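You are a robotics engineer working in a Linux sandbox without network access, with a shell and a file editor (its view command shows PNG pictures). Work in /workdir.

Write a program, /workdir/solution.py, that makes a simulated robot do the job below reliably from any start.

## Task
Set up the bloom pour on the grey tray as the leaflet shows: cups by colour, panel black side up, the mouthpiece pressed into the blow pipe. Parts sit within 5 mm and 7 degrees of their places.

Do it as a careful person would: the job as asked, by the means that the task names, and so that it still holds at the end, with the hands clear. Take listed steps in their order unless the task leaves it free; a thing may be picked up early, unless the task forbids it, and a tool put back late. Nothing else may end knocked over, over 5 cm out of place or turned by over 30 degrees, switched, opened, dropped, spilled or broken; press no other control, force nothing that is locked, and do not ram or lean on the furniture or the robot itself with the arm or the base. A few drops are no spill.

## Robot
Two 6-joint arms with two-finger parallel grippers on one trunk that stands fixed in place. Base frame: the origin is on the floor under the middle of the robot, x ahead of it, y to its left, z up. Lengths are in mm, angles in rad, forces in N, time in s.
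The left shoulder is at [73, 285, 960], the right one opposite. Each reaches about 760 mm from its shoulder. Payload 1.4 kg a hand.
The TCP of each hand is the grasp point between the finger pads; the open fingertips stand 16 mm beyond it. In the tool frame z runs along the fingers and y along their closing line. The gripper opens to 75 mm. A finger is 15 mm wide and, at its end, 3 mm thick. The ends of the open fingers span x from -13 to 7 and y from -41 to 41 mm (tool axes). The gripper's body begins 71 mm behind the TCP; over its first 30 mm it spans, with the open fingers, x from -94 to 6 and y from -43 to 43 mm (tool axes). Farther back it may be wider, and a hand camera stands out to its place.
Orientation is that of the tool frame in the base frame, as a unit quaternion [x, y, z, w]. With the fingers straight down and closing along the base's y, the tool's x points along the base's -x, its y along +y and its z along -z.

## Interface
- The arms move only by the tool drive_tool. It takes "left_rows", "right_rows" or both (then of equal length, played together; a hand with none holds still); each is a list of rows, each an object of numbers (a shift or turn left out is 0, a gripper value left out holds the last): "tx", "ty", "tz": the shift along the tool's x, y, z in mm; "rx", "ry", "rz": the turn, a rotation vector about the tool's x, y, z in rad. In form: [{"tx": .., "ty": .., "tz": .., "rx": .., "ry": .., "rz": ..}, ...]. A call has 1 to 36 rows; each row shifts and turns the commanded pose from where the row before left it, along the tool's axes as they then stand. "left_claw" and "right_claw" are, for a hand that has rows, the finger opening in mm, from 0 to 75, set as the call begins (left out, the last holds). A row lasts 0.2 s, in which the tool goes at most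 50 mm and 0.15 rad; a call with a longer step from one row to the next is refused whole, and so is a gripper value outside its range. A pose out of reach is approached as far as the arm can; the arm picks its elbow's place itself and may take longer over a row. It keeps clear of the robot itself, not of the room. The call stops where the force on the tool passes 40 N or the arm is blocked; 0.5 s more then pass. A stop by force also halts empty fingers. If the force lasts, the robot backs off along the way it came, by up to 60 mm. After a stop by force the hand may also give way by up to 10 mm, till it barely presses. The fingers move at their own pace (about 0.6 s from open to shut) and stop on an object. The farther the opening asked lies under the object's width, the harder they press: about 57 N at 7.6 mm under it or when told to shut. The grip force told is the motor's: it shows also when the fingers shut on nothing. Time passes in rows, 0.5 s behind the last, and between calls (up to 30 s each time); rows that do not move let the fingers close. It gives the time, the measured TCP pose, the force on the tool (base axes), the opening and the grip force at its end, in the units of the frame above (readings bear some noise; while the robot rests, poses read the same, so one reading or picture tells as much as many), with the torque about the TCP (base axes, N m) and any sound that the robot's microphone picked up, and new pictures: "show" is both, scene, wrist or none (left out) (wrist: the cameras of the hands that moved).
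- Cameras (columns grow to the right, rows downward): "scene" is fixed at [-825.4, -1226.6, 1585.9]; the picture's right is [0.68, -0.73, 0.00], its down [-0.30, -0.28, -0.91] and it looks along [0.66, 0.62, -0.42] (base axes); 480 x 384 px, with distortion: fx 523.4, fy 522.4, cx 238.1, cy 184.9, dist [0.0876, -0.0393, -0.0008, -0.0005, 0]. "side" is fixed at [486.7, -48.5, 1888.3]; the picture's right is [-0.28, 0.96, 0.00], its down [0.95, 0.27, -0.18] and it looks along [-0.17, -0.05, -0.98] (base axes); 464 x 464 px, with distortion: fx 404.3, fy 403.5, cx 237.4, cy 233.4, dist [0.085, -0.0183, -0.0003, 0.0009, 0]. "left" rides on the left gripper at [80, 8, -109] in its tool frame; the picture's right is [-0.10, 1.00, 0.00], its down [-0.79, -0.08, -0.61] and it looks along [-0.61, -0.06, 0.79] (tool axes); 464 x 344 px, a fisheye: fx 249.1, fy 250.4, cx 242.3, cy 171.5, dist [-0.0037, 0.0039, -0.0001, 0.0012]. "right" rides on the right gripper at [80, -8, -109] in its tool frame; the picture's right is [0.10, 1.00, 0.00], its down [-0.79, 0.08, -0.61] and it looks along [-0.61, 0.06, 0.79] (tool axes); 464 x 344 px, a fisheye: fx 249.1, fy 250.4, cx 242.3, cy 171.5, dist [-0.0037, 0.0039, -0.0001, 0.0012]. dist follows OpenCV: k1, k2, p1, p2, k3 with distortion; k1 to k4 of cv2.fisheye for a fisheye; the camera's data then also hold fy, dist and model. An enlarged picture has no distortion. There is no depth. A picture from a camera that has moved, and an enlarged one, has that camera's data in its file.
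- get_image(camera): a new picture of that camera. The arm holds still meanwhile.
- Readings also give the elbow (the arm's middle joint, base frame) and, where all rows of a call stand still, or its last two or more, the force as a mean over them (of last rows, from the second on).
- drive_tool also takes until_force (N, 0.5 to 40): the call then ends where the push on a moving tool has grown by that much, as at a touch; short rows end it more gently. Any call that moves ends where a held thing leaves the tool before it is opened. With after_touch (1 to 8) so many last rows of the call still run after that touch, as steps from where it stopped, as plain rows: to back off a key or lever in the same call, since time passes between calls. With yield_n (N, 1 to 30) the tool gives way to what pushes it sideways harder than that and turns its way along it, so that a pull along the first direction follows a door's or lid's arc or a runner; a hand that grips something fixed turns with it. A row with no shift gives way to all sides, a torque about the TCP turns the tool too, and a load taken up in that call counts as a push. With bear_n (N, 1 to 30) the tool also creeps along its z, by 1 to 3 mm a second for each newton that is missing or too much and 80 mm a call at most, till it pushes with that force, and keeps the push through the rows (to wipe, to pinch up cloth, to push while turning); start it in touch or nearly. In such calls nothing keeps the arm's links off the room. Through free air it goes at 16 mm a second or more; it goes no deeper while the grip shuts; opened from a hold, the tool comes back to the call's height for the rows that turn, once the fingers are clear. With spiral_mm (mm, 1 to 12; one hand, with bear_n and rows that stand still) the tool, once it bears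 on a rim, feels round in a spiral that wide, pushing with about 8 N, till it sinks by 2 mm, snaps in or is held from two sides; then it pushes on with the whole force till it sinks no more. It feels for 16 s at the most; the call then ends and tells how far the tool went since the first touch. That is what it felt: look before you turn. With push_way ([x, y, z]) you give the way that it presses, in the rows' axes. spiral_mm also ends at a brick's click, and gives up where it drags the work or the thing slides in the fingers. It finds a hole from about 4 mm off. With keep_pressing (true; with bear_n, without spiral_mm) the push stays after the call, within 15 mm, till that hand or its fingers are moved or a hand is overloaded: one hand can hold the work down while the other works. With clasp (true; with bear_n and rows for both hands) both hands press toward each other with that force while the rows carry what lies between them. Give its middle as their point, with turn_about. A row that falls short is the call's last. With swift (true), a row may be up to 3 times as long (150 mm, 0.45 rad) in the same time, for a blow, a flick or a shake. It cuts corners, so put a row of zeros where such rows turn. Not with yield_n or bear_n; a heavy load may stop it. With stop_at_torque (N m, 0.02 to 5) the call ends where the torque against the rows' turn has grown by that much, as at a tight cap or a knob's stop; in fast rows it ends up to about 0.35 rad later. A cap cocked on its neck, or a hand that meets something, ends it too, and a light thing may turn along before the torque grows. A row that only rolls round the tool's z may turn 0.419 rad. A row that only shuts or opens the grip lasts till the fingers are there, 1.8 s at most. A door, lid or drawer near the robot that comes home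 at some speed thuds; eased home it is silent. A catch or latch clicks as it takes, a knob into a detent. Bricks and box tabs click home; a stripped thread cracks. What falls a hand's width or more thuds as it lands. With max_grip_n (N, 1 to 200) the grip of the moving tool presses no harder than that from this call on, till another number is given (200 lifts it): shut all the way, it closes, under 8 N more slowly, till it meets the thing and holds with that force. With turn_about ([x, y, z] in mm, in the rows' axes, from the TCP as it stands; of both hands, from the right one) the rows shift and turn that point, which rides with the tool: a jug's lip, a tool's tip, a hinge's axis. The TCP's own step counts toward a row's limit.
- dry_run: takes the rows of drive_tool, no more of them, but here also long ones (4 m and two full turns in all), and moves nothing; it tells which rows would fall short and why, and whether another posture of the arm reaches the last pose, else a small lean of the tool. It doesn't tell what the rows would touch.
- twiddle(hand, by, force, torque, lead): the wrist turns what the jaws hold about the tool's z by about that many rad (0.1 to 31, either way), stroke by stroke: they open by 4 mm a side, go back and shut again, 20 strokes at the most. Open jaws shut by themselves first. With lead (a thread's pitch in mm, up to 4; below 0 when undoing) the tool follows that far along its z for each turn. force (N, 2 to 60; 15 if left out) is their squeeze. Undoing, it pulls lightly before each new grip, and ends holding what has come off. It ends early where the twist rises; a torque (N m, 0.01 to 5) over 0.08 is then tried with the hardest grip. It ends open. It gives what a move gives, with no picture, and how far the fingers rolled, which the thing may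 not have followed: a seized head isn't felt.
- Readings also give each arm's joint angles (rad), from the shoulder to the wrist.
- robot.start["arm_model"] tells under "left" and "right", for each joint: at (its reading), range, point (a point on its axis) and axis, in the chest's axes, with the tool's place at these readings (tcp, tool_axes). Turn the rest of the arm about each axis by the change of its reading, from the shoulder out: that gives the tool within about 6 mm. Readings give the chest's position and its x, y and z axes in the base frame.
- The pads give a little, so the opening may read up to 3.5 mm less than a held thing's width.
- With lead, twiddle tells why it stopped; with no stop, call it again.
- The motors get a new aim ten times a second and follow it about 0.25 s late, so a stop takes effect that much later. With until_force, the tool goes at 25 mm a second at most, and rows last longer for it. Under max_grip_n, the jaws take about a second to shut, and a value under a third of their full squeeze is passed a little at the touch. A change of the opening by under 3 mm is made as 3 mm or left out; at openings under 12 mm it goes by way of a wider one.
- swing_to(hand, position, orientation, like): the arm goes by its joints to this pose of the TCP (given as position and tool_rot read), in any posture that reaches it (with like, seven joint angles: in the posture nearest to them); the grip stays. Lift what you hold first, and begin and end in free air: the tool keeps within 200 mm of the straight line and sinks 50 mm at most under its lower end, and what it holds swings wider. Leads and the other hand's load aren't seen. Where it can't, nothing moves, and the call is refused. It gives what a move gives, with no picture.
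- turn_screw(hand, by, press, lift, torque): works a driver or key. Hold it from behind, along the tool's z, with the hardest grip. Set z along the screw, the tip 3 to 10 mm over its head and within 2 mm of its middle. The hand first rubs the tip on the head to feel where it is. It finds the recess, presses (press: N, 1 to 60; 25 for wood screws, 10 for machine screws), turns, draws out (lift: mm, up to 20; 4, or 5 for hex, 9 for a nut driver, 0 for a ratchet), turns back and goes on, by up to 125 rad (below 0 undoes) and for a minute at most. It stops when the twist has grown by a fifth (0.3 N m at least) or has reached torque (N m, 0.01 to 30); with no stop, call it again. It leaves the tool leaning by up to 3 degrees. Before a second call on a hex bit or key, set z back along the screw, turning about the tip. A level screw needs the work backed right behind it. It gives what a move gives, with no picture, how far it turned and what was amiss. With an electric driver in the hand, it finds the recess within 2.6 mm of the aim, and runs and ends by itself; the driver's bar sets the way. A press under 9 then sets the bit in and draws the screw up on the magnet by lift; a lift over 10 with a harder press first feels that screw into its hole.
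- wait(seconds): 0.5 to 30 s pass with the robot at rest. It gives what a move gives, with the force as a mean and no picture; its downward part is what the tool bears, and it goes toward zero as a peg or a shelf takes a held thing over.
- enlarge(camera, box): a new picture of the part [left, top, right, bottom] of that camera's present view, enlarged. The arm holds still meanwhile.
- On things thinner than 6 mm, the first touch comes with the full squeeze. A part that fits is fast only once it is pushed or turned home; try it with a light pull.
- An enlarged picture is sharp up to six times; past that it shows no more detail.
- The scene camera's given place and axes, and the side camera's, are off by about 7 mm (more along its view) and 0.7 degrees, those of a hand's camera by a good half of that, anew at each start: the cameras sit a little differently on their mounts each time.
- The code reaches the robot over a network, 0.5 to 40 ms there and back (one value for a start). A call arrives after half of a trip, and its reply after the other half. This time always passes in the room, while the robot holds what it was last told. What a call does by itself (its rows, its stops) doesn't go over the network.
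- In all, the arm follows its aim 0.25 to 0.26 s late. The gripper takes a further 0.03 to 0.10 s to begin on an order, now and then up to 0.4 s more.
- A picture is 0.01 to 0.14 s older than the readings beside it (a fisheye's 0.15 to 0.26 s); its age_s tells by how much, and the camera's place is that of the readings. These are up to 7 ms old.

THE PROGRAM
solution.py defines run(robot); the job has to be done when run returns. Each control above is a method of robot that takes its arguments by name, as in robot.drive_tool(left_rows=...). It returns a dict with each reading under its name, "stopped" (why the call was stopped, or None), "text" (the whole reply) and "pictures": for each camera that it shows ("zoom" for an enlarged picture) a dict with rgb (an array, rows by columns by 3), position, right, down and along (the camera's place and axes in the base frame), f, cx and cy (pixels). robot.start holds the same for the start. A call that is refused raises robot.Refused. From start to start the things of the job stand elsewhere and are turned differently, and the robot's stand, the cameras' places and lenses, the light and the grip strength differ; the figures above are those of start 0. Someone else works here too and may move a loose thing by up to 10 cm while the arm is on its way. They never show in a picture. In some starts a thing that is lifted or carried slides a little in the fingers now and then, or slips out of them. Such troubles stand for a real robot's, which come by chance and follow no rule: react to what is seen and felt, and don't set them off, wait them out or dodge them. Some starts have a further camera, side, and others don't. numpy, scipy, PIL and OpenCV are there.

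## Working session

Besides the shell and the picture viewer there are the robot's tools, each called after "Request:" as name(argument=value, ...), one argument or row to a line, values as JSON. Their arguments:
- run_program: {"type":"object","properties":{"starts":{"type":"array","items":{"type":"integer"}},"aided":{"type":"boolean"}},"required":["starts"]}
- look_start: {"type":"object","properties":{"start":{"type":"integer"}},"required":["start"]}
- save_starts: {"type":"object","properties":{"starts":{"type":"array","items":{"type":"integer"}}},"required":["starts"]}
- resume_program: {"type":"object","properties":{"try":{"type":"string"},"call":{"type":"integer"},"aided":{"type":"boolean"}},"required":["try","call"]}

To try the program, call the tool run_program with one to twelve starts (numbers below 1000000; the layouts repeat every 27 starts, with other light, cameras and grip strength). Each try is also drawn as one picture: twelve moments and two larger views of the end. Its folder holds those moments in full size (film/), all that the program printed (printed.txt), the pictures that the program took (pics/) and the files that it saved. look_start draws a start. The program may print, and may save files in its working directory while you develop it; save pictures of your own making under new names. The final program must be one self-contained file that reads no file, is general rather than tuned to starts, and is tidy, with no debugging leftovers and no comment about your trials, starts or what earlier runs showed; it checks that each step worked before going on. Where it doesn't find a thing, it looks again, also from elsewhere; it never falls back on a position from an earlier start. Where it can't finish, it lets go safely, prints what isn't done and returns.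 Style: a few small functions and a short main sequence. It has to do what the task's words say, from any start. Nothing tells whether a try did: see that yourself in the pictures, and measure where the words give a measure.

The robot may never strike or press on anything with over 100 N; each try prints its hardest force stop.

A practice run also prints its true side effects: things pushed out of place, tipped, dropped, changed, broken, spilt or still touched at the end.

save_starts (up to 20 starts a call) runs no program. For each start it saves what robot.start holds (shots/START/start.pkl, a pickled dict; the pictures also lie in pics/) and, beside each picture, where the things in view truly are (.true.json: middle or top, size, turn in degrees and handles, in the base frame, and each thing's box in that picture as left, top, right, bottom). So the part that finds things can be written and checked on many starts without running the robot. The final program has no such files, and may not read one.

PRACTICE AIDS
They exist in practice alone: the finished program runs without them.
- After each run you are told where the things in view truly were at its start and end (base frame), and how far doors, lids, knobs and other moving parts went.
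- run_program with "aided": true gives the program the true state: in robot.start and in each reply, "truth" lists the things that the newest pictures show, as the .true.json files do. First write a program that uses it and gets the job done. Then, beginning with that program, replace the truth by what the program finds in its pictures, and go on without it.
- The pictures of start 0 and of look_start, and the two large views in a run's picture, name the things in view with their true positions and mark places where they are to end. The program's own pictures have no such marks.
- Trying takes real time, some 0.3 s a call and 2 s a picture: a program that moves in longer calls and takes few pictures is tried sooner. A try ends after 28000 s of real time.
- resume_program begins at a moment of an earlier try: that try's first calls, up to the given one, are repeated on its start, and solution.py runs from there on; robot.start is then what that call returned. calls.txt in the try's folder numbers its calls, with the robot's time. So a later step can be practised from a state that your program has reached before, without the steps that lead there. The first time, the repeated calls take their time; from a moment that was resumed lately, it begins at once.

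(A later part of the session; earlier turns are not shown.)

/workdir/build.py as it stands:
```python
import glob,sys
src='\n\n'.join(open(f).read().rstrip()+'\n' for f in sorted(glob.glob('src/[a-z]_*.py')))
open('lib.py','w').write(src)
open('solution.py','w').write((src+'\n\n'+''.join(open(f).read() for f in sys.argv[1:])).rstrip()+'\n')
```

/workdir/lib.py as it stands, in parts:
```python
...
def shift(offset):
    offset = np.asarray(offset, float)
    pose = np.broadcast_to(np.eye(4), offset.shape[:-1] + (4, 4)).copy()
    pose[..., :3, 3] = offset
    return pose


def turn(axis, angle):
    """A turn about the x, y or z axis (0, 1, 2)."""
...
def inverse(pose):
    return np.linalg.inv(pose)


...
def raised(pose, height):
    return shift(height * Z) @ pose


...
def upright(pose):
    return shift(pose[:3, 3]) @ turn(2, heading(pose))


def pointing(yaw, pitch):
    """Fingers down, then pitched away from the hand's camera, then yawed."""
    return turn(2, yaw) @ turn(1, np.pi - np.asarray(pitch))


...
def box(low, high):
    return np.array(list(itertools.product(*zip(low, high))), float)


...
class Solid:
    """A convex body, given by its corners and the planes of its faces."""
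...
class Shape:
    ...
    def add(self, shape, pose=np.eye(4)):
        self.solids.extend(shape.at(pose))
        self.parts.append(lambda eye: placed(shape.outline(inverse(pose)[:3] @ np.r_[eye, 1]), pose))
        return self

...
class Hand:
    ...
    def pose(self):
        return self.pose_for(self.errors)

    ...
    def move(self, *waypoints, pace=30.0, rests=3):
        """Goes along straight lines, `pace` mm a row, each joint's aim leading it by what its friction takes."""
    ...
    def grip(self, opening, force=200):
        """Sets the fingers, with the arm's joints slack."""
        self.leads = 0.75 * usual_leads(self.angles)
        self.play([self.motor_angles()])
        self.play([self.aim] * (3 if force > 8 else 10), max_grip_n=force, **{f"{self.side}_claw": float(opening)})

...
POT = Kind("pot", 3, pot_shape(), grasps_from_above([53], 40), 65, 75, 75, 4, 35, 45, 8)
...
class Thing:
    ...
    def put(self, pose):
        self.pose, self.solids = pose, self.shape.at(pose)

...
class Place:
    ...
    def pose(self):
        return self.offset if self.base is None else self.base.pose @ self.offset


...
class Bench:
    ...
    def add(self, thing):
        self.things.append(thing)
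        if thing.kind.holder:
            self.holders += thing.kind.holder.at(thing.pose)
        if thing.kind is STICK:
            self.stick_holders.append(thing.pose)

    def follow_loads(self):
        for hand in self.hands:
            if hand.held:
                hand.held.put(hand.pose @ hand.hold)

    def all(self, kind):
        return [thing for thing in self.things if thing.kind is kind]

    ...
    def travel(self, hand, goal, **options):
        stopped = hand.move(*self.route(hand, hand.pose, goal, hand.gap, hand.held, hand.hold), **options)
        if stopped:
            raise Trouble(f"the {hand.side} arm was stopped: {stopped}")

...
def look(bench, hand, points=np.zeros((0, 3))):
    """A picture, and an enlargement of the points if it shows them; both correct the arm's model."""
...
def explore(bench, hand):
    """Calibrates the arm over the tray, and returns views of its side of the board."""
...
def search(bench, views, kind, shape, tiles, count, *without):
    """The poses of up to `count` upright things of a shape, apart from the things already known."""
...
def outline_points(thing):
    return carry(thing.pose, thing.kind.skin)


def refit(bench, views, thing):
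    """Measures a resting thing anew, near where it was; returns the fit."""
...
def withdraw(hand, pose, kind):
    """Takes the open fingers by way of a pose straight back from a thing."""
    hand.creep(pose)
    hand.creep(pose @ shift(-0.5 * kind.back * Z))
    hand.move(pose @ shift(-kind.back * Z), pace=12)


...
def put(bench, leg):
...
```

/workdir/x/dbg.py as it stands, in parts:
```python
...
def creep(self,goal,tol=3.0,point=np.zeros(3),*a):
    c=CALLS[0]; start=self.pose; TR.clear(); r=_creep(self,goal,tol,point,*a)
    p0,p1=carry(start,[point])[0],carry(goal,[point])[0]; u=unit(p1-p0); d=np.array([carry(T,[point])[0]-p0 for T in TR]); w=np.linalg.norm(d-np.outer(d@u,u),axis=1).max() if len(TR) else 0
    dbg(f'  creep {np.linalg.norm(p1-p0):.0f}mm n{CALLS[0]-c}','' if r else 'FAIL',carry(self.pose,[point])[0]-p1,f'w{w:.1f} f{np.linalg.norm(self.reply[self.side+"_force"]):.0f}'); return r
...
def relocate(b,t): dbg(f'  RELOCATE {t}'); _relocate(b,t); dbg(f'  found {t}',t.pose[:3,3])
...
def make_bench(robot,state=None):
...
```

Request:
resume_program(
  try="024_start7",
  call=204,
)

```text
start 7: the program ran to its end; ended at 708 s after 354 calls; force stops 0; side effects: bs pot0 broken; picture: runs/025_start7/film.png
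truly, at the start (base frame, mm): stand pot middle [492.0, 287.0, 759.0], turned -130.0 degrees; stand pot middle [492.0, 412.0, 759.0], turned 180.0 degrees; primed oval panel middle [317.0, 352.0, 787.0], turned -90.0 degrees; mixing stick middle [533.0, -145.0, 794.0], turned 0.0 degrees; lidded black paint cup middle [342.0, -258.0, 754.0], turned -90.0 degrees; lidded white paint cup middle [241.0, -326.0, 754.0], turned 93.0 degrees; stand pot middle [437.0, -250.0, 759.0], turned -80.0 degrees; lidded pink paint cup middle [267.0, -258.0, 754.0], turned -90.0 degrees; mixing stick middle [533.0, -268.0, 794.0], turned 0.0 degrees; mixing stick middle [533.0, -186.0, 794.0], turned 0.0 degrees; lidded yellow paint cup middle [267.0, -178.0, 754.0], turned -90.0 degrees; mixing stick middle [533.0, -309.0, 794.0], turned 0.0 degrees; lidded purple paint cup middle [342.0, -178.0, 754.0], turned -90.0 degrees; activator bottle middle [330.0, -358.0, 771.0], turned 100.0 degrees; short blow pipe middle [427.0, -345.0, 802.0], turned 180.0 degrees; mixing stick middle [533.0, -227.0, 794.0], turned 0.0 degrees
truly, at the end (base frame, mm): stand pot middle [399.0, 46.0, 764.0], turned 144.0 degrees; stand pot middle [494.0, 399.0, 759.0], turned -165.0 degrees; primed oval panel middle [317.0, 352.0, 787.0], turned -90.0 degrees; mixing stick middle [533.0, -145.0, 794.0], turned 0.0 degrees; lidded black paint cup middle [342.0, -258.0, 754.0], turned -90.0 degrees; lidded white paint cup middle [241.0, -326.0, 754.0], turned 93.0 degrees; stand pot middle [429.0, -158.0, 766.0], turned -135.0 degrees; lidded pink paint cup middle [267.0, -258.0, 754.0], turned -90.0 degrees; mixing stick middle [533.0, -268.0, 794.0], turned 0.0 degrees; mixing stick middle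 [533.0, -186.0, 794.0], turned 0.0 degrees; lidded yellow paint cup middle [267.0, -178.0, 754.0], turned -90.0 degrees; mixing stick middle [533.0, -309.0, 794.0], turned 0.0 degrees; lidded purple paint cup middle [342.0, -178.0, 754.0], turned -90.0 degrees; activator bottle middle [426.0, 175.0, 776.0], turned 94.0 degrees; short blow pipe middle [427.0, -345.0, 802.0], turned 180.0 degrees; mixing stick middle [533.0, -227.0, 794.0], turned 0.0 degrees
3 2.6 [65.3, 65.3, 65.3, 65.3, 65.3, 65.3, 65.3] None 298.5
4 2.2 [62.9, 62.9, 62.9, 34.7] stopped in row 6 (left hand): the held thing left the tool; the commanded pose is now the measured one 351.2
4 3.5 [62.6, 62.6, 62.6, 62.6, 62.6, 62.6, 62.6] None 407.7
6 3.7 [57.1, 57.1, 57.1, 57.1, 57.1, 57.1, 57.1] None 462.7
6 3.8 [54.7, 54.7, 54.7, 54.7, 54.7, 54.7, 54.7] None 524.6
8 4.5 [50.7, 50.7, 50.7, 50.7, 50.7, 50.7, 50.7] None 587.8
10 5.6 [45.6, 44.2, 44.2, 44.2, 44.2, 44.2, 42.8] None 673.2
```

```bash
cd /workdir && grep -n "SOUND\|grip 0" runs/025_start7/dbg.txt | cut -c1-80 | tr '\n' ' '; cat > x/s3.py <<'EOF'
def run(robot):
  bench=make_bench(robot)
  try:
    for h in bench.hands[::-1]: h.move(h.rest,rests=0)
    h=bench.hands[0]; views=explore(bench,h); bench.unexplored=[]
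    tiles=np.array([(x,y,0) for x in (45,90,135) for y in (180,225,270,315,360,405)],float)
    for p in search(bench,views,POT,POT.shape,tiles,2): bench.add(Thing(POT,p))
    bench.holders+=[Solid(box((-150,190,0),(0,420,62)))]
    t=min(bench.all(POT),key=lambda t:t.pose[1,3])
    G=shift(53*Z)@pointing(0,0); out=[]
    for rep in range(3):
        h.grip(75); bench.travel(h,shift(t.pose[:3,3])@G@shift(-45*Z)); refit(bench,look(bench,h,outline_points(t)),t)
        T=shift(t.pose[:3,3]*(1,1,0))@G; h.creep(T,1.5); h.grip(0,4); g=[h.gap]
        h.held,h.hold=t,inverse(h.pose)@t.pose; h.creep(raised(T,20)); s=None
        A=shift((100,245,25))@G; B=shift((60,60,50))@turn(2,.5)@G; C=shift((80,200,60))@G; tr=[]
        for k in range(8):
            s=h.move(C,B,C,A)
            if s: break
            r=h.robot.get_image(camera='left'); p=np.array(r['left_position']); o=[o for o in r['truth'] if 'pot' in o['name']]
            o=min(o,key=lambda o:np.linalg.norm(p-o['centre'])); tr.append(f"{o['centre'][2]-p[2]:.0f}/{o['tilt']}")
        print(g,h.gap,' '.join(tr),s and s[:18],h.reply['time_s'])
        if not s:
            h.creep(shift((100,245,0))@G); bench.follow_loads(); t.put(upright(t.pose)); h.grip(75); h.held=None; withdraw(h,h.pose,POT)
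        else:
            bench.follow_loads(); h.held=None; h.grip(75); h.move(raised(h.pose,70)); relocate(bench,t)
  except Exception as e: print(repr(e))
EOF
python build.py x/dbg.py x/s3.py
```

```text
6:  grip 0 -> 65.3 3N z 53.5 17:  grip 0 -> 62.9 2N z 54.7 34:  grip 0 -> 62.6 4N z 52.5 45:   SOUND 346 heard: crack 46:  grip 0 -> 57.1 4N z 52.3 57:  grip 0 -> 54.7 4N z 54.2 68:  grip 0 -> 50.7 4N z 53.1 79:  grip 0 -> 45.6 6N z 62.7 
```

Request:
run_program(
  starts=[7,2,3,6,9],
  aided=true,
)

```text
start 7: the program ran to its end; ended at 68 s after 44 calls; force stops 0; side effects: none; picture: runs/026_start7/film.png
truly, at the start (base frame, mm): stand pot middle [492.0, 287.0, 759.0], turned -130.0 degrees; stand pot middle [492.0, 412.0, 759.0], turned 180.0 degrees; primed oval panel middle [317.0, 352.0, 787.0], turned -90.0 degrees; mixing stick middle [533.0, -145.0, 794.0], turned 0.0 degrees; lidded black paint cup middle [342.0, -258.0, 754.0], turned -90.0 degrees; lidded white paint cup middle [241.0, -326.0, 754.0], turned 93.0 degrees; stand pot middle [437.0, -250.0, 759.0], turned -80.0 degrees; lidded pink paint cup middle [267.0, -258.0, 754.0], turned -90.0 degrees; mixing stick middle [533.0, -268.0, 794.0], turned 0.0 degrees; mixing stick middle [533.0, -186.0, 794.0], turned 0.0 degrees; lidded yellow paint cup middle [267.0, -178.0, 754.0], turned -90.0 degrees; mixing stick middle [533.0, -309.0, 794.0], turned 0.0 degrees; lidded purple paint cup middle [342.0, -178.0, 754.0], turned -90.0 degrees; activator bottle middle [330.0, -358.0, 771.0], turned 100.0 degrees; short blow pipe middle [427.0, -345.0, 802.0], turned 180.0 degrees; mixing stick middle [533.0, -227.0, 794.0], turned 0.0 degrees
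truly, at the end (base frame, mm): stand pot middle [426.0, 276.0, 759.0], turned -130.0 degrees; stand pot middle [492.0, 412.0, 759.0], turned 180.0 degrees; primed oval panel middle [317.0, 352.0, 787.0], turned -90.0 degrees; mixing stick middle [533.0, -145.0, 794.0], turned 0.0 degrees; lidded black paint cup middle [342.0, -258.0, 754.0], turned -90.0 degrees; lidded white paint cup middle [241.0, -326.0, 754.0], turned 93.0 degrees; stand pot middle [437.0, -250.0, 759.0], turned -80.0 degrees; lidded pink paint cup middle [267.0, -258.0, 754.0], turned -90.0 degrees; mixing stick middle [533.0, -268.0, 794.0], turned 0.0 degrees; mixing stick middle [533.0, -186.0, 794.0], turned 0.0 degrees; lidded yellow paint cup middle [267.0, -178.0, 754.0], turned -90.0 degrees; mixing stick middle [533.0, -309.0, 794.0], turned 0.0 degrees; lidded purple paint cup middle [342.0, -178.0, 754.0], turned -90.0 degrees; activator bottle middle [330.0, -358.0, 771.0], turned 100.0 degrees; short blow pipe middle [427.0, -345.0, 802.0], turned 180.0 degrees; mixing stick middle [533.0, -227.0, 794.0], turned 0.0 degrees
KeyError('left_position')

start 2: the program ran to its end; ended at 61 s after 40 calls; force stops 0; side effects: bs pot1 is still touched; picture: runs/026_start2/film.png
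truly, at the start (base frame, mm): stand pot middle [442.0, 287.0, 759.0], turned -130.0 degrees; stand pot middle [442.0, 412.0, 759.0], turned 180.0 degrees; primed oval panel middle [267.0, 352.0, 787.0], turned -90.0 degrees; mixing stick middle [483.0, -145.0, 794.0], turned 0.0 degrees; lidded black paint cup middle [292.0, -258.0, 754.0], turned -90.0 degrees; lidded white paint cup middle [217.0, -338.0, 754.0], turned -90.0 degrees; stand pot middle [387.0, -250.0, 759.0], turned -80.0 degrees; lidded pink paint cup middle [195.0, -246.0, 754.0], turned -167.0 degrees; mixing stick middle [483.0, -268.0, 794.0], turned 0.0 degrees; mixing stick middle [483.0, -186.0, 794.0], turned 0.0 degrees; lidded yellow paint cup middle [217.0, -178.0, 754.0], turned -90.0 degrees; mixing stick middle [483.0, -309.0, 794.0], turned 0.0 degrees; lidded purple paint cup middle [292.0, -178.0, 754.0], turned -90.0 degrees; activator bottle middle [322.0, -367.0, 771.0], turned -68.0 degrees; short blow pipe middle [377.0, -345.0, 802.0], turned 180.0 degrees; mixing stick middle [483.0, -227.0, 794.0], turned 0.0 degrees
truly, at the end (base frame, mm): stand pot middle [441.0, 290.0, 788.0], turned -130.0 degrees; stand pot middle [442.0, 412.0, 759.0], turned 180.0 degrees; primed oval panel middle [267.0, 352.0, 787.0], turned -90.0 degrees; mixing stick middle [483.0, -145.0, 794.0], turned 0.0 degrees; lidded black paint cup middle [292.0, -258.0, 754.0], turned -90.0 degrees; lidded white paint cup middle [217.0, -338.0, 754.0], turned -90.0 degrees; stand pot middle [387.0, -250.0, 759.0], turned -80.0 degrees; lidded pink paint cup middle [195.0, -246.0, 754.0], turned -167.0 degrees; mixing stick middle [483.0, -268.0, 794.0], turned 0.0 degrees; mixing stick middle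 [483.0, -186.0, 794.0], turned 0.0 degrees; lidded yellow paint cup middle [217.0, -178.0, 754.0], turned -90.0 degrees; mixing stick middle [483.0, -309.0, 794.0], turned 0.0 degrees; lidded purple paint cup middle [292.0, -178.0, 754.0], turned -90.0 degrees; activator bottle middle [322.0, -367.0, 771.0], turned -68.0 degrees; short blow pipe middle [377.0, -345.0, 802.0], turned 180.0 degrees; mixing stick middle [483.0, -227.0, 794.0], turned 0.0 degrees
KeyError('left_position')

start 3: the program ran to its end; ended at 65 s after 46 calls; force stops 0; side effects: bs pot1 is still touched; picture: runs/026_start3/film.png
truly, at the start (base frame, mm): stand pot middle [492.0, 237.0, 759.0], turned -130.0 degrees; stand pot middle [492.0, 362.0, 759.0], turned 180.0 degrees; primed oval panel middle [317.0, 302.0, 787.0], turned -90.0 degrees; mixing stick middle [533.0, -195.0, 794.0], turned 0.0 degrees; lidded black paint cup middle [342.0, -308.0, 754.0], turned -90.0 degrees; lidded white paint cup middle [272.0, -411.0, 754.0], turned -5.0 degrees; stand pot middle [437.0, -300.0, 759.0], turned -80.0 degrees; lidded pink paint cup middle [267.0, -308.0, 754.0], turned -90.0 degrees; mixing stick middle [533.0, -318.0, 794.0], turned 0.0 degrees; mixing stick middle [533.0, -236.0, 794.0], turned 0.0 degrees; lidded yellow paint cup middle [267.0, -228.0, 754.0], turned -90.0 degrees; mixing stick middle [533.0, -359.0, 794.0], turned 0.0 degrees; lidded purple paint cup middle [342.0, -228.0, 754.0], turned -90.0 degrees; activator bottle middle [339.0, -405.0, 771.0], turned 118.0 degrees; short blow pipe middle [427.0, -395.0, 802.0], turned 180.0 degrees; mixing stick middle [533.0, -277.0, 794.0], turned 0.0 degrees
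truly, at the end (base frame, mm): stand pot middle [493.0, 242.0, 784.0], turned -131.0 degrees; stand pot middle [492.0, 362.0, 759.0], turned 180.0 degrees; primed oval panel middle [317.0, 302.0, 787.0], turned -90.0 degrees; mixing stick middle [533.0, -195.0, 794.0], turned 0.0 degrees; lidded black paint cup middle [342.0, -308.0, 754.0], turned -90.0 degrees; lidded white paint cup middle [272.0, -411.0, 754.0], turned -5.0 degrees; stand pot middle [437.0, -300.0, 759.0], turned -80.0 degrees; lidded pink paint cup middle [267.0, -308.0, 754.0], turned -90.0 degrees; mixing stick middle [533.0, -318.0, 794.0], turned 0.0 degrees; mixing stick middle [533.0, -236.0, 794.0], turned 0.0 degrees; lidded yellow paint cup middle [267.0, -228.0, 754.0], turned -90.0 degrees; mixing stick middle [533.0, -359.0, 794.0], turned 0.0 degrees; lidded purple paint cup middle [342.0, -228.0, 754.0], turned -90.0 degrees; activator bottle middle [339.0, -405.0, 771.0], turned 118.0 degrees; short blow pipe middle [427.0, -395.0, 802.0], turned 180.0 degrees; mixing stick middle [533.0, -277.0, 794.0], turned 0.0 degrees
KeyError('left_position')

start 6: the program ran to its end; ended at 81 s after 58 calls; force stops 0; side effects: bs pot1 is still touched; picture: runs/026_start6/film.png
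truly, at the start (base frame, mm): stand pot middle [542.0, 337.0, 759.0], turned -130.0 degrees; stand pot middle [522.0, 477.0, 759.0], turned 73.0 degrees; primed oval panel middle [367.0, 402.0, 787.0], turned -90.0 degrees; mixing stick middle [583.0, -95.0, 794.0], turned 0.0 degrees; lidded black paint cup middle [392.0, -208.0, 754.0], turned -90.0 degrees; lidded white paint cup middle [293.0, -272.0, 754.0], turned 92.0 degrees; stand pot middle [485.0, -179.0, 759.0], turned -11.0 degrees; lidded pink paint cup middle [305.0, -200.0, 754.0], turned -17.0 degrees; mixing stick middle [583.0, -218.0, 794.0], turned 0.0 degrees; mixing stick middle [583.0, -136.0, 794.0], turned 0.0 degrees; lidded yellow paint cup middle [317.0, -128.0, 754.0], turned -90.0 degrees; mixing stick middle [583.0, -259.0, 794.0], turned 0.0 degrees; lidded purple paint cup middle [392.0, -128.0, 754.0], turned -90.0 degrees; activator bottle middle [422.0, -288.0, 771.0], turned 22.0 degrees; short blow pipe middle [477.0, -295.0, 802.0], turned 180.0 degrees; mixing stick middle [583.0, -177.0, 794.0], turned 0.0 degrees
truly, at the end (base frame, mm): stand pot middle [532.0, 344.0, 784.0], turned -132.0 degrees; stand pot middle [522.0, 477.0, 759.0], turned 73.0 degrees; primed oval panel middle [367.0, 402.0, 787.0], turned -90.0 degrees; mixing stick middle [583.0, -95.0, 794.0], turned 0.0 degrees; lidded black paint cup middle [392.0, -208.0, 754.0], turned -90.0 degrees; lidded white paint cup middle [293.0, -272.0, 754.0], turned 92.0 degrees; stand pot middle [485.0, -179.0, 759.0], turned -11.0 degrees; lidded pink paint cup middle [305.0, -200.0, 754.0], turned -17.0 degrees; mixing stick middle [583.0, -218.0, 794.0], turned 0.0 degrees; mixing stick middle [583.0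, -136.0, 794.0], turned 0.0 degrees; lidded yellow paint cup middle [317.0, -128.0, 754.0], turned -90.0 degrees; mixing stick middle [583.0, -259.0, 794.0], turned 0.0 degrees; lidded purple paint cup middle [392.0, -128.0, 754.0], turned -90.0 degrees; activator bottle middle [422.0, -288.0, 771.0], turned 22.0 degrees; short blow pipe middle [477.0, -295.0, 802.0], turned 180.0 degrees; mixing stick middle [583.0, -177.0, 794.0], turned 0.0 degrees
KeyError('left_position')

start 9: the program ran to its end; ended at 33 s after 18 calls; force stops 0; side effects: none; picture: runs/026_start9/film.png
truly, at the start (base frame, mm): stand pot middle [541.0, 294.0, 759.0], turned -89.0 degrees; stand pot middle [492.0, 412.0, 759.0], turned 180.0 degrees; primed oval panel middle [317.0, 352.0, 787.0], turned -90.0 degrees; mixing stick middle [533.0, -145.0, 794.0], turned 0.0 degrees; lidded black paint cup middle [342.0, -258.0, 754.0], turned -90.0 degrees; lidded white paint cup middle [267.0, -338.0, 754.0], turned -90.0 degrees; stand pot middle [437.0, -250.0, 759.0], turned -80.0 degrees; lidded pink paint cup middle [267.0, -258.0, 754.0], turned -90.0 degrees; mixing stick middle [533.0, -268.0, 794.0], turned 0.0 degrees; mixing stick middle [533.0, -186.0, 794.0], turned 0.0 degrees; lidded yellow paint cup middle [267.0, -178.0, 754.0], turned -90.0 degrees; mixing stick middle [533.0, -309.0, 794.0], turned 0.0 degrees; lidded purple paint cup middle [342.0, -178.0, 754.0], turned -90.0 degrees; activator bottle middle [334.0, -327.0, 771.0], turned -96.0 degrees; short blow pipe middle [427.0, -345.0, 802.0], turned 180.0 degrees; mixing stick middle [533.0, -227.0, 794.0], turned 0.0 degrees
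truly, at the end (base frame, mm): stand pot middle [541.0, 294.0, 759.0], turned -89.0 degrees; stand pot middle [492.0, 412.0, 759.0], turned 180.0 degrees; primed oval panel middle [317.0, 352.0, 787.0], turned -90.0 degrees; mixing stick middle [533.0, -145.0, 794.0], turned 0.0 degrees; lidded black paint cup middle [342.0, -258.0, 754.0], turned -90.0 degrees; lidded white paint cup middle [267.0, -338.0, 754.0], turned -90.0 degrees; stand pot middle [437.0, -250.0, 759.0], turned -80.0 degrees; lidded pink paint cup middle [267.0, -258.0, 754.0], turned -90.0 degrees; mixing stick middle [533.0, -268.0, 794.0], turned 0.0 degrees; mixing stick middle [533.0, -186.0, 794.0], turned 0.0 degrees; lidded yellow paint cup middle [267.0, -178.0, 754.0], turned -90.0 degrees; mixing stick middle [533.0, -309.0, 794.0], turned 0.0 degrees; lidded purple paint cup middle [342.0, -178.0, 754.0], turned -90.0 degrees; activator bottle middle [334.0, -327.0, 771.0], turned -96.0 degrees; short blow pipe middle [427.0, -345.0, 802.0], turned 180.0 degrees; mixing stick middle [533.0, -227.0, 794.0], turned 0.0 degrees
Trouble('the left arm was stopped: out of reach')
```

```bash
cd /workdir && ls && wc -l src/*.py && cat src/a_*.py src/b_*.py
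```

```text
an1.py
an2.py
an3.py
an4.py
an5.py
an6.py
an7.py
an8.py
an9.py
ba.pkl
ba.py
ba2.py
build.py
dt.py
dt2.py
dt3.py
dt4.py
ed.py
edge0.py
exp_base.py
fg.py
fg2.py
fg3.py
fr.pkl
fr.py
fr2.py
gd.py
gd2.py
gd3.py
guard.pkl
kin.py
lay.py
lf.py
lg.sh
lib.py
mk.sh
mont.py
ob.py
ob2.py
ob3.py
off.py
pics
pl.py
pl2.py
pl3.py
pl4.py
pl5.py
pl6.py
poses.pkl
pr.py
rim.py
rs.py
runs
sh.py
sh2.py
shots
solution.py
src
start0
tr.py
v
vis0.py
x
  153 src/a_geometry.py
  257 src/b_shapes.py
  188 src/c_vision.py
  252 src/d_hand.py
  248 src/e_bench.py
  264 src/f_find.py
  110 src/g_plan.py
  166 src/h_work.py
   12 src/i_main.py
 1650 total
"""Sets up the bloom pour on the grey tray, in the order of the leaflet.

All places are in the tray's frame: origin on the board under the tray's middle, x towards
the row of rings, z up; lengths in mm. The hands' cameras find the tray and the parts by
fitting their outlines to the pictures, and every picture also corrects the arm's model.
"""
import contextlib
import copy
import itertools
from dataclasses import dataclass

import cv2
import numpy as np
from scipy.optimize import linear_sum_assignment
from scipy.sparse.csgraph import dijkstra
from scipy.spatial import ConvexHull
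from scipy.spatial.transform import Rotation


class Trouble(Exception):
    """A step did not work out."""


class NoWay(Trouble):
    """An arm cannot get there."""


class Lost(Exception):
    """A part is out of the robot's power."""


# ---------------------------------------------------------------- poses and the arm's joints

X, Y, Z = np.eye(3)
JOINT_LOW = np.array([-2.5, -1.536, 0.035, -1.536, -1.535, -2.059])
JOINT_HIGH = np.array([2.5, 2.059, 3.054, 1.536, 1.535, 2.059])
SHOULDER, UPPER_ARM, FOREARM, WRIST, HAND = 20.0, 264.0, (-60.0, 0.0, 245.0), 74.0, (44.0, 0.0, 166.3)
UNSTRETCHED = np.zeros(2)


def shift(offset):
    offset = np.asarray(offset, float)
    pose = np.broadcast_to(np.eye(4), offset.shape[:-1] + (4, 4)).copy()
    pose[..., :3, 3] = offset
    return pose


def turn(axis, angle):
    """A turn about the x, y or z axis (0, 1, 2)."""
    pose = shift(np.zeros(np.shape(angle) + (3,)))
    i, j = (axis + 1) % 3, (axis + 2) % 3
    pose[..., i, i] = pose[..., j, j] = np.cos(angle)
    pose[..., j, i], pose[..., i, j] = np.sin(angle), -np.sin(angle)
    return pose


def moved_by(step):
    """The pose of a shift followed by a rotation vector."""
    step = np.asarray(step, float)
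    pose = shift(step[..., :3])
    turns = Rotation.from_rotvec(step[..., 3:].reshape(-1, 3)).as_matrix()
    pose[..., :3, :3] = turns.reshape(step.shape[:-1] + (3, 3))
    return pose


def step_between(a, b):
    """The shift and rotation vector that lead from pose a to pose b, in a's axes."""
    pose = inverse(a) @ b
    turns = Rotation.from_matrix(pose[..., :3, :3].reshape(-1, 3, 3)).as_rotvec()
    return np.concatenate([pose[..., :3, 3], turns.reshape(pose.shape[:-2] + (3,))], -1)


def way_length(a, b):
    """The length (mm) of the way between two poses, or of the arc that their turn gives the hand."""
    step = step_between(a, b)
    return max(np.linalg.norm(step[:3]), 280 * np.linalg.norm(step[3:]))


def inverse(pose):
    return np.linalg.inv(pose)


def carry(pose, points):
    return np.asarray(points, float) @ np.swapaxes(pose[..., :3, :3], -1, -2) + pose[..., None, :3, 3]


def between(a, b, shares):
    """Poses along the straight way from a to b."""
    return a @ moved_by(np.multiply.outer(shares, step_between(a, b)))


def raised(pose, height):
    return shift(height * Z) @ pose


def unit(v):
    return v / (np.linalg.norm(v, axis=-1, keepdims=True) + 1e-12)


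def heading(pose):
    return np.arctan2(pose[1, 0], pose[0, 0])


def lean(pose):
    return np.arccos(np.clip(pose[2, 2], -1, 1))


def upright(pose):
    return shift(pose[:3, 3]) @ turn(2, heading(pose))


def pointing(yaw, pitch):
    """Fingers down, then pitched away from the hand's camera, then yawed."""
    return turn(2, yaw) @ turn(1, np.pi - np.asarray(pitch))


def link_frames(q, stretch=UNSTRETCHED):
    """Forearm, wrist link and tool in the arm's own frame; `stretch` lengthens the two long links."""
    upper = turn(2, q[..., 0]) @ shift(SHOULDER * X) @ turn(1, q[..., 1])
    fore = upper @ shift((UPPER_ARM + stretch[..., :1]) * Z) @ turn(1, q[..., 2])
    wrist = fore @ shift(FOREARM + stretch[..., 1:] * Z) @ turn(1, q[..., 3])
    tool = wrist @ shift(WRIST * Z) @ turn(0, q[..., 4]) @ turn(2, q[..., 5]) @ shift(HAND)
    return fore, wrist, tool


def forward(q, stretch=UNSTRETCHED):
    return link_frames(q, stretch)[-1]


def backward(tool, stretch=UNSTRETCHED):
    """The joint angles for a tool pose in the arm's own frame; out of reach, the arm is straight."""
    centre = (tool @ shift(-np.array(HAND)))[..., :3, 3]
    swing = np.arctan2(centre[..., 1], centre[..., 0])
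    flat = turn(2, -swing) @ tool
    pitch = np.arctan2(flat[..., 0, 2], flat[..., 2, 2]) % (2 * np.pi)
    side = -np.arcsin(np.clip(flat[..., 1, 2], -1, 1))
    out = np.hypot(centre[..., 0], centre[..., 1]) - SHOULDER - WRIST * np.sin(pitch)
    up = centre[..., 2] - WRIST * np.cos(pitch)
    upper, length = UPPER_ARM + stretch[0], FOREARM[2] + stretch[1]
    fore = np.hypot(FOREARM[0], length)
    bend = np.arccos(np.clip((out ** 2 + up ** 2 - upper ** 2 - fore ** 2) / (2 * upper * fore), -1, 1))
    shoulder = np.arctan2(out, up) - np.arctan2(fore * np.sin(bend), upper + fore * np.cos(bend))
    elbow = bend + np.arctan2(-FOREARM[0], length)
    rest = turn(0, -side) @ turn(1, -pitch) @ flat
    roll = np.arctan2(rest[..., 1, 0], rest[..., 0, 0])
    return np.stack([swing, shoulder, elbow, pitch - shoulder - elbow, side, roll], -1)


def joint_room(q):
    """How far (rad) the joints are from their limits and from a straight elbow."""
    return np.minimum(np.minimum(q - JOINT_LOW, JOINT_HIGH - q).min(-1), (q[..., 2] - 0.42) / 2)


# ---------------------------------------------------------------- shapes of the tray, the parts and the hand

POINT, ALONG, OUTWARD, TONE = (slice(k, k + 3) for k in (0, 3, 6, 9))

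# A tone weighs the step in red, green and blue from the outside of an edge to its inside.
LIGHT, DARK, ANY = np.full(3, 1 / 3), np.full(3, -1 / 3), np.zeros(3)
TEAL, GREY, BLACK = (-1.0, 0.2, 0.2), (-0.6, 0.0, 0.8), (-0.8, -0.2, 0.3)
PAINTS = {"yellow": (0.4, 0.4, -0.8), "pink": (0.65, -0.95, 0.0), "purple": (0.0, -0.95, 0.65),
          "white": LIGHT, "black": DARK}


def edge_rows(points, along, outward, tone):
    return np.concatenate([np.broadcast_to(part, np.shape(points)) for part in (points, along, outward, tone)], -1)


def placed(edges, pose):
    turned = [edges[:, part] @ np.swapaxes(pose[..., :3, :3], -1, -2) for part in (ALONG, OUTWARD)]
    return edge_rows(carry(pose, edges[:, POINT]), *turned, edges[:, TONE])


def spokes(count):
    angles = np.arange(count) * 2 * np.pi / count
    return np.stack([np.cos(angles), np.sin(angles), 0 * angles], 1)


def box(low, high):
    return np.array(list(itertools.product(*zip(low, high))), float)


def lathe(*profile):
    """The corners of a turned body; the profile lists (radius, height)."""
    count = 24 if max(radius for radius, _ in profile) < 16 else 48
    return np.vstack([radius * spokes(count) + height * Z for radius, height in profile])


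class Solid:
    """A convex body, given by its corners and the planes of its faces."""

    def __init__(self, corners, planes=None):
        self.corners = corners
        self.planes = np.unique(ConvexHull(corners).equations.round(4), axis=0) if planes is None else planes
        self.low, self.high = corners.min(0), corners.max(0)
        self.ball = np.r_[self.low + self.high, np.linalg.norm(self.high - self.low)] / 2

    def at(self, pose):
        return Solid(carry(pose, self.corners), self.planes @ inverse(pose))

    def distance(self, points):
        return (points @ self.planes[:, :3].T + self.planes[:, 3]).max(-1)


class Shape:
    """Convex solids, and the edges that a camera sees of them, each with its expected tone."""

    def __init__(self):
        self.solids, self.parts = [], []

    def outline(self, eye):
        return np.vstack([np.zeros((0, 12))] + [part(eye) for part in self.parts])

    def at(self, pose):
        return [solid.at(pose) for solid in self.solids]

    def add(self, shape, pose=np.eye(4)):
        self.solids.extend(shape.at(pose))
        self.parts.append(lambda eye: placed(shape.outline(inverse(pose)[:3] @ np.r_[eye, 1]), pose))
        return self

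    def body(self, corners, tone=None):
        """A solid, and with a tone also its silhouette."""
        self.solids.append(Solid(corners))
        if tone is None:
            return self
        hull, edges, faces = ConvexHull(corners), [], []
        for (one, k), other in np.ndenumerate(hull.neighbors):
            normals = hull.equations[[one, other], :3]
            if one < other and normals[0] @ normals[1] < 0.99999:
                start, end = corners[np.delete(hull.simplices[one], k)]
                count = int(np.linalg.norm(end - start) / 3) + 1
                points = start + (np.arange(count)[:, None] + 0.5) / count * (end - start)
                edges.append(edge_rows(points, unit(end - start), unit(normals.sum(0)), tone))
                faces += [hull.equations[[one, other]]] * count
        edges, faces = np.vstack(edges), np.array(faces)
        self.parts.append(lambda eye: edges[(faces @ np.r_[eye, 1]).prod(1) < 0])
        return self

    def line(self, start, end, outward, tone, step=2.5):
        start, end = np.array(start, float), np.array(end, float)
        count = int(np.linalg.norm(end - start) / step) + 2
        edges = edge_rows(start + np.linspace(0.08, 0.92, count)[:, None] * (end - start), unit(end - start), outward, tone)
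        self.parts.append(lambda eye: edges)
        return self

    def circle(self, radius, z, tone, hole=False, keep=None):
        """`keep(eye, points, spokes)` picks the arcs that show from the eye."""
        out = spokes(int(np.clip(2.2 * radius, 24, 64)))
        points = radius * out + z * Z
        edges = edge_rows(points, np.cross(Z, out), -out if hole else out, tone)
        self.parts.append(lambda eye: edges if keep is None else edges[keep(eye, points, out)])
        return self

    def band(self, radius, z, tone):
        """The upper edge of a coloured band round a wall."""
        out = spokes(48)
        edges = edge_rows(radius * out + z * Z, np.cross(Z, out), Z, tone)
        self.parts.append(lambda eye: edges[(unit(eye - edges[:, POINT]) * out).sum(1) > 0.25])
        return self

    def face(self, shape, z):
        """Edges on a level face, which tell nothing when it is seen edge-on."""
        self.parts.append(lambda eye: shape.outline(eye)[:None if unit(eye - z * Z)[2] > 0.15 else 0])
        return self


def near_side(eye, points, out):
    return ((eye - points) * out).sum(1) > 0


def far_side(eye, points, out):
    return ~near_side(eye, points, out)


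def seen_through(radius, z):
    def keep(eye, points, _):
        crossing = points + (eye - points) * ((z - points[:, 2:]) / (eye[2] - points[:, 2:]))
        return np.linalg.norm(crossing[:, :2], axis=1) < radius
    return keep


def ring(outer, bore, top, tone):
    shape = Shape().circle(outer, top, tone, keep=far_side).circle(outer, FLOOR, tone, keep=near_side)
    shape.circle(bore, top, tone, True, seen_through(bore, FLOOR))
    return shape.circle(bore, FLOOR, tone, True, seen_through(bore, top))


FLOOR, RIM = 5.0, 12.0
RINGS = {paint: (112.0, 63.0 * k, FLOOR) for k, paint in enumerate(PAINTS, -2)}
BOTTLE_RING, SOCKET, PANEL_PLACE = (35.0, 128.0, FLOOR), (35.0, -132.0, FLOOR), (-50.0, 0.0, FLOOR + 61)
DISCS = [(6.0, 0.0, FLOOR), (-82.0, -54.0, FLOOR), (-82.0, 54.0, FLOOR)]


def tray_shape():
    """The marks on the tray, and as a second shape its raised parts, which the hand keeps off."""
    marks, raised_parts = Shape(), Shape()
    holders = [(at, 27.8, 22.1, 20.0, PAINTS[paint]) for paint, at in RINGS.items()]
    for (x, y, _), outer, bore, top, tone in holders + [(BOTTLE_RING, 20.8, 15.0, 21.5, TEAL)]:
        marks.add(ring(outer, bore, top, tone), shift((x, y, 0)))
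        raised_parts.add(Shape().body(lathe((outer, 0), (outer, top))), shift((x, y, 0)))
    socket = Shape().body(lathe((15, 0), (15, 39.7))).circle(15, 39.7, LIGHT, keep=far_side)
    socket.circle(7.6, 37.5, LIGHT, True)
    for shape in (marks, raised_parts):
        shape.add(socket, shift(SOCKET))
    for at in DISCS:
        marks.add(Shape().circle(30.4, 9.4, LIGHT), shift(at))
        raised_parts.add(Shape().body(lathe((35, 0), (31, 9.4))), shift(at))
    for out in (1, -1):
        x, y = 150.4 * out, 165.4 * out
        marks.line((x, -y, RIM), (x, y, RIM), out * X, GREY, 12).line((-x, y, RIM), (x, y, RIM), out * Y, GREY, 12)
        raised_parts.body(box((x, -y, 0), (x - 8 * out, y, RIM))).body(box((-x, y, 0), (x, y - 8 * out, RIM)))
    return marks, raised_parts


def cup_shape(paint=None, slot=False):
    """A lidded cup; its slot runs along y."""
    shape = Shape().body(lathe((19.0, 0.4), (24.5, 46)), ANY).body(lathe((25.3, 46), (25.3, 50)))
    shape.circle(25.3, 50, LIGHT if paint is None else ANY, keep=far_side)
    top = Shape().circle(25.3, 50, LIGHT, keep=near_side) if paint is None else Shape()
    if paint not in (None, "white"):
        top.circle(18.9, 50, PAINTS[paint])
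        shape.band(23.3, 36, PAINTS[paint])
    return shape.face(top.add(slot_shape()) if slot else top, 50)


def slot_shape():
    shape = Shape()
    for sign in (-1, 1):
        shape.line((2.9 * sign, -12, 50), (2.9 * sign, 12, 50), sign * X, ANY, 1.2)
        shape.line((-2.9, 12 * sign, 50), (2.9, 12 * sign, 50), sign * Y, ANY)
    return shape


def bottle_shape():
    shape = Shape().body(lathe((14, 0), (14, 52), (8, 59.5)), ANY)
    return shape.body(lathe((8, 59.5), (8, 72), (3, 84)), ANY)


def pot_shape():
    shape = Shape().body(lathe((47.2, 0.5), (47.2, 2)), LIGHT).body(lathe((42.3, 2), (42.3, 7), (39.6, 11)))
    shape.body(lathe((39.6, 11), (34.2, 45.6)), DARK).body(lathe((34.2, 45.6), (32.3, 53.5)), LIGHT)
    return shape.body(lathe((29.5, 53.5), (27.8, 60.3))).circle(28, 60, LIGHT, keep=far_side)


def panel_shape():
    return Shape().body(np.vstack([spokes(120) * (75, 110, 1) + z * Z for z in (1, 5)]), BLACK)


def stick_shape():
    """A flat stick, wide along x."""
    end = 9 * spokes(16)[:9, [0, 2, 1]]
    rim = np.vstack([9 * Z - end, 121 * Z + end])
    return Shape().body(np.vstack([rim - Y, rim + Y]), ANY)


def pipe_shape():
    shape = Shape().body(lathe((5.5, 0), (10.2, 130)), ANY).body(lathe((11.5, 130), (11.5, 146)), ANY)
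    return shape.circle(11.5, 146, LIGHT).circle(6.4, 143.5, LIGHT, True)


def mouthpiece_shape():
    return Shape().body(lathe((5.8, 0), (5.8, 86)), ANY).circle(5.8, 86, LIGHT).circle(4.2, 86, LIGHT, True)


FINGER_HEIGHTS, FINGER_THICKNESS = (-60, -50, -11, 16), (24, 23.7, 7.4, 2.6)


def finger_back(z):
    return -7 - 0.673 * (16 - z)


def gripper_shape(gap):
    """The gripper as its own camera sees it, in the tool's frame."""
    shape = Shape().body(box((-94, -45, -101), (8, 45, -55)))
    for sign in (-1, 1):
        def point(x, depth, z):
            return x, sign * (gap / 2 + 0.3 + depth), z
        for part in (slice(0, 3), slice(2, 4)):
            levels = zip(FINGER_HEIGHTS[part], FINGER_THICKNESS[part])
            shape.body(np.array([point(x, depth, z) for z, thick in levels for x in (7, finger_back(z)) for depth in (0, thick)]))
        shape.line(point(7, 2.6, 16), point(7, 7.4, -11), sign * Y, DARK).line(point(7, 7.4, -11), point(7, 23.7, -50), sign * Y, DARK)
        shape.line(point(-7, 0, 16), point(finger_back(-40), 0, -40), -X, DARK)
        shape.line(point(7, 0, 16), point(7, 2, 16), Z, DARK, 1.0)
    return shape


def gripper_balls(gap):
    """Balls (x, y, z, radius) that fill the gripper, its camera and its motor, in the tool's frame."""
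    balls = []
    for z in (14.7, 10, 5, 0, -5, -11, -18, -26, -35, -44, -52):
        radius = np.interp(z, FINGER_HEIGHTS, FINGER_THICKNESS) / 2
        count = int((7 - finger_back(z)) / max(6, 1.6 * radius)) + 1
        balls += [(x, sign * (gap / 2 + radius), z, radius)
                  for x in np.linspace(7 - radius, finger_back(z) + radius, count) for sign in (-1, 1)]
    balls += [(x, y, z, 13) for x in (-83, -63, -44, -24, -4) for y in (-32, -11, 11, 32) for z in (-70, -88)]
    balls += [(-44, 0, z, 30) for z in (-110, -130, -150, -170)]
    balls += [(x, 0, -118, 12) for x in (0, 20, 40, 60)] + [(88, y, -118, 17) for y in (-8, 8)]
    return np.array(balls)


def arm_balls(root, angles, gap):
    """Centres and radii of balls that fill the forearm, the wrist link and the gripper."""
    forearm = np.array([(-60, 0, z, 34) for z in range(45, 246, 40)])
    wrist = np.array([(0, 0, 37, 30), (0, 0, 74, 32), (-48, 0, 74, 36), (-66, 0, 74, 36)])
    groups = [forearm, wrist, gripper_balls(gap)]
    centres = [carry(root @ link, group[:, :3]) for link, group in zip(link_frames(angles), groups)]
    return np.concatenate(centres, -2), np.vstack(groups)[:, 3]
```

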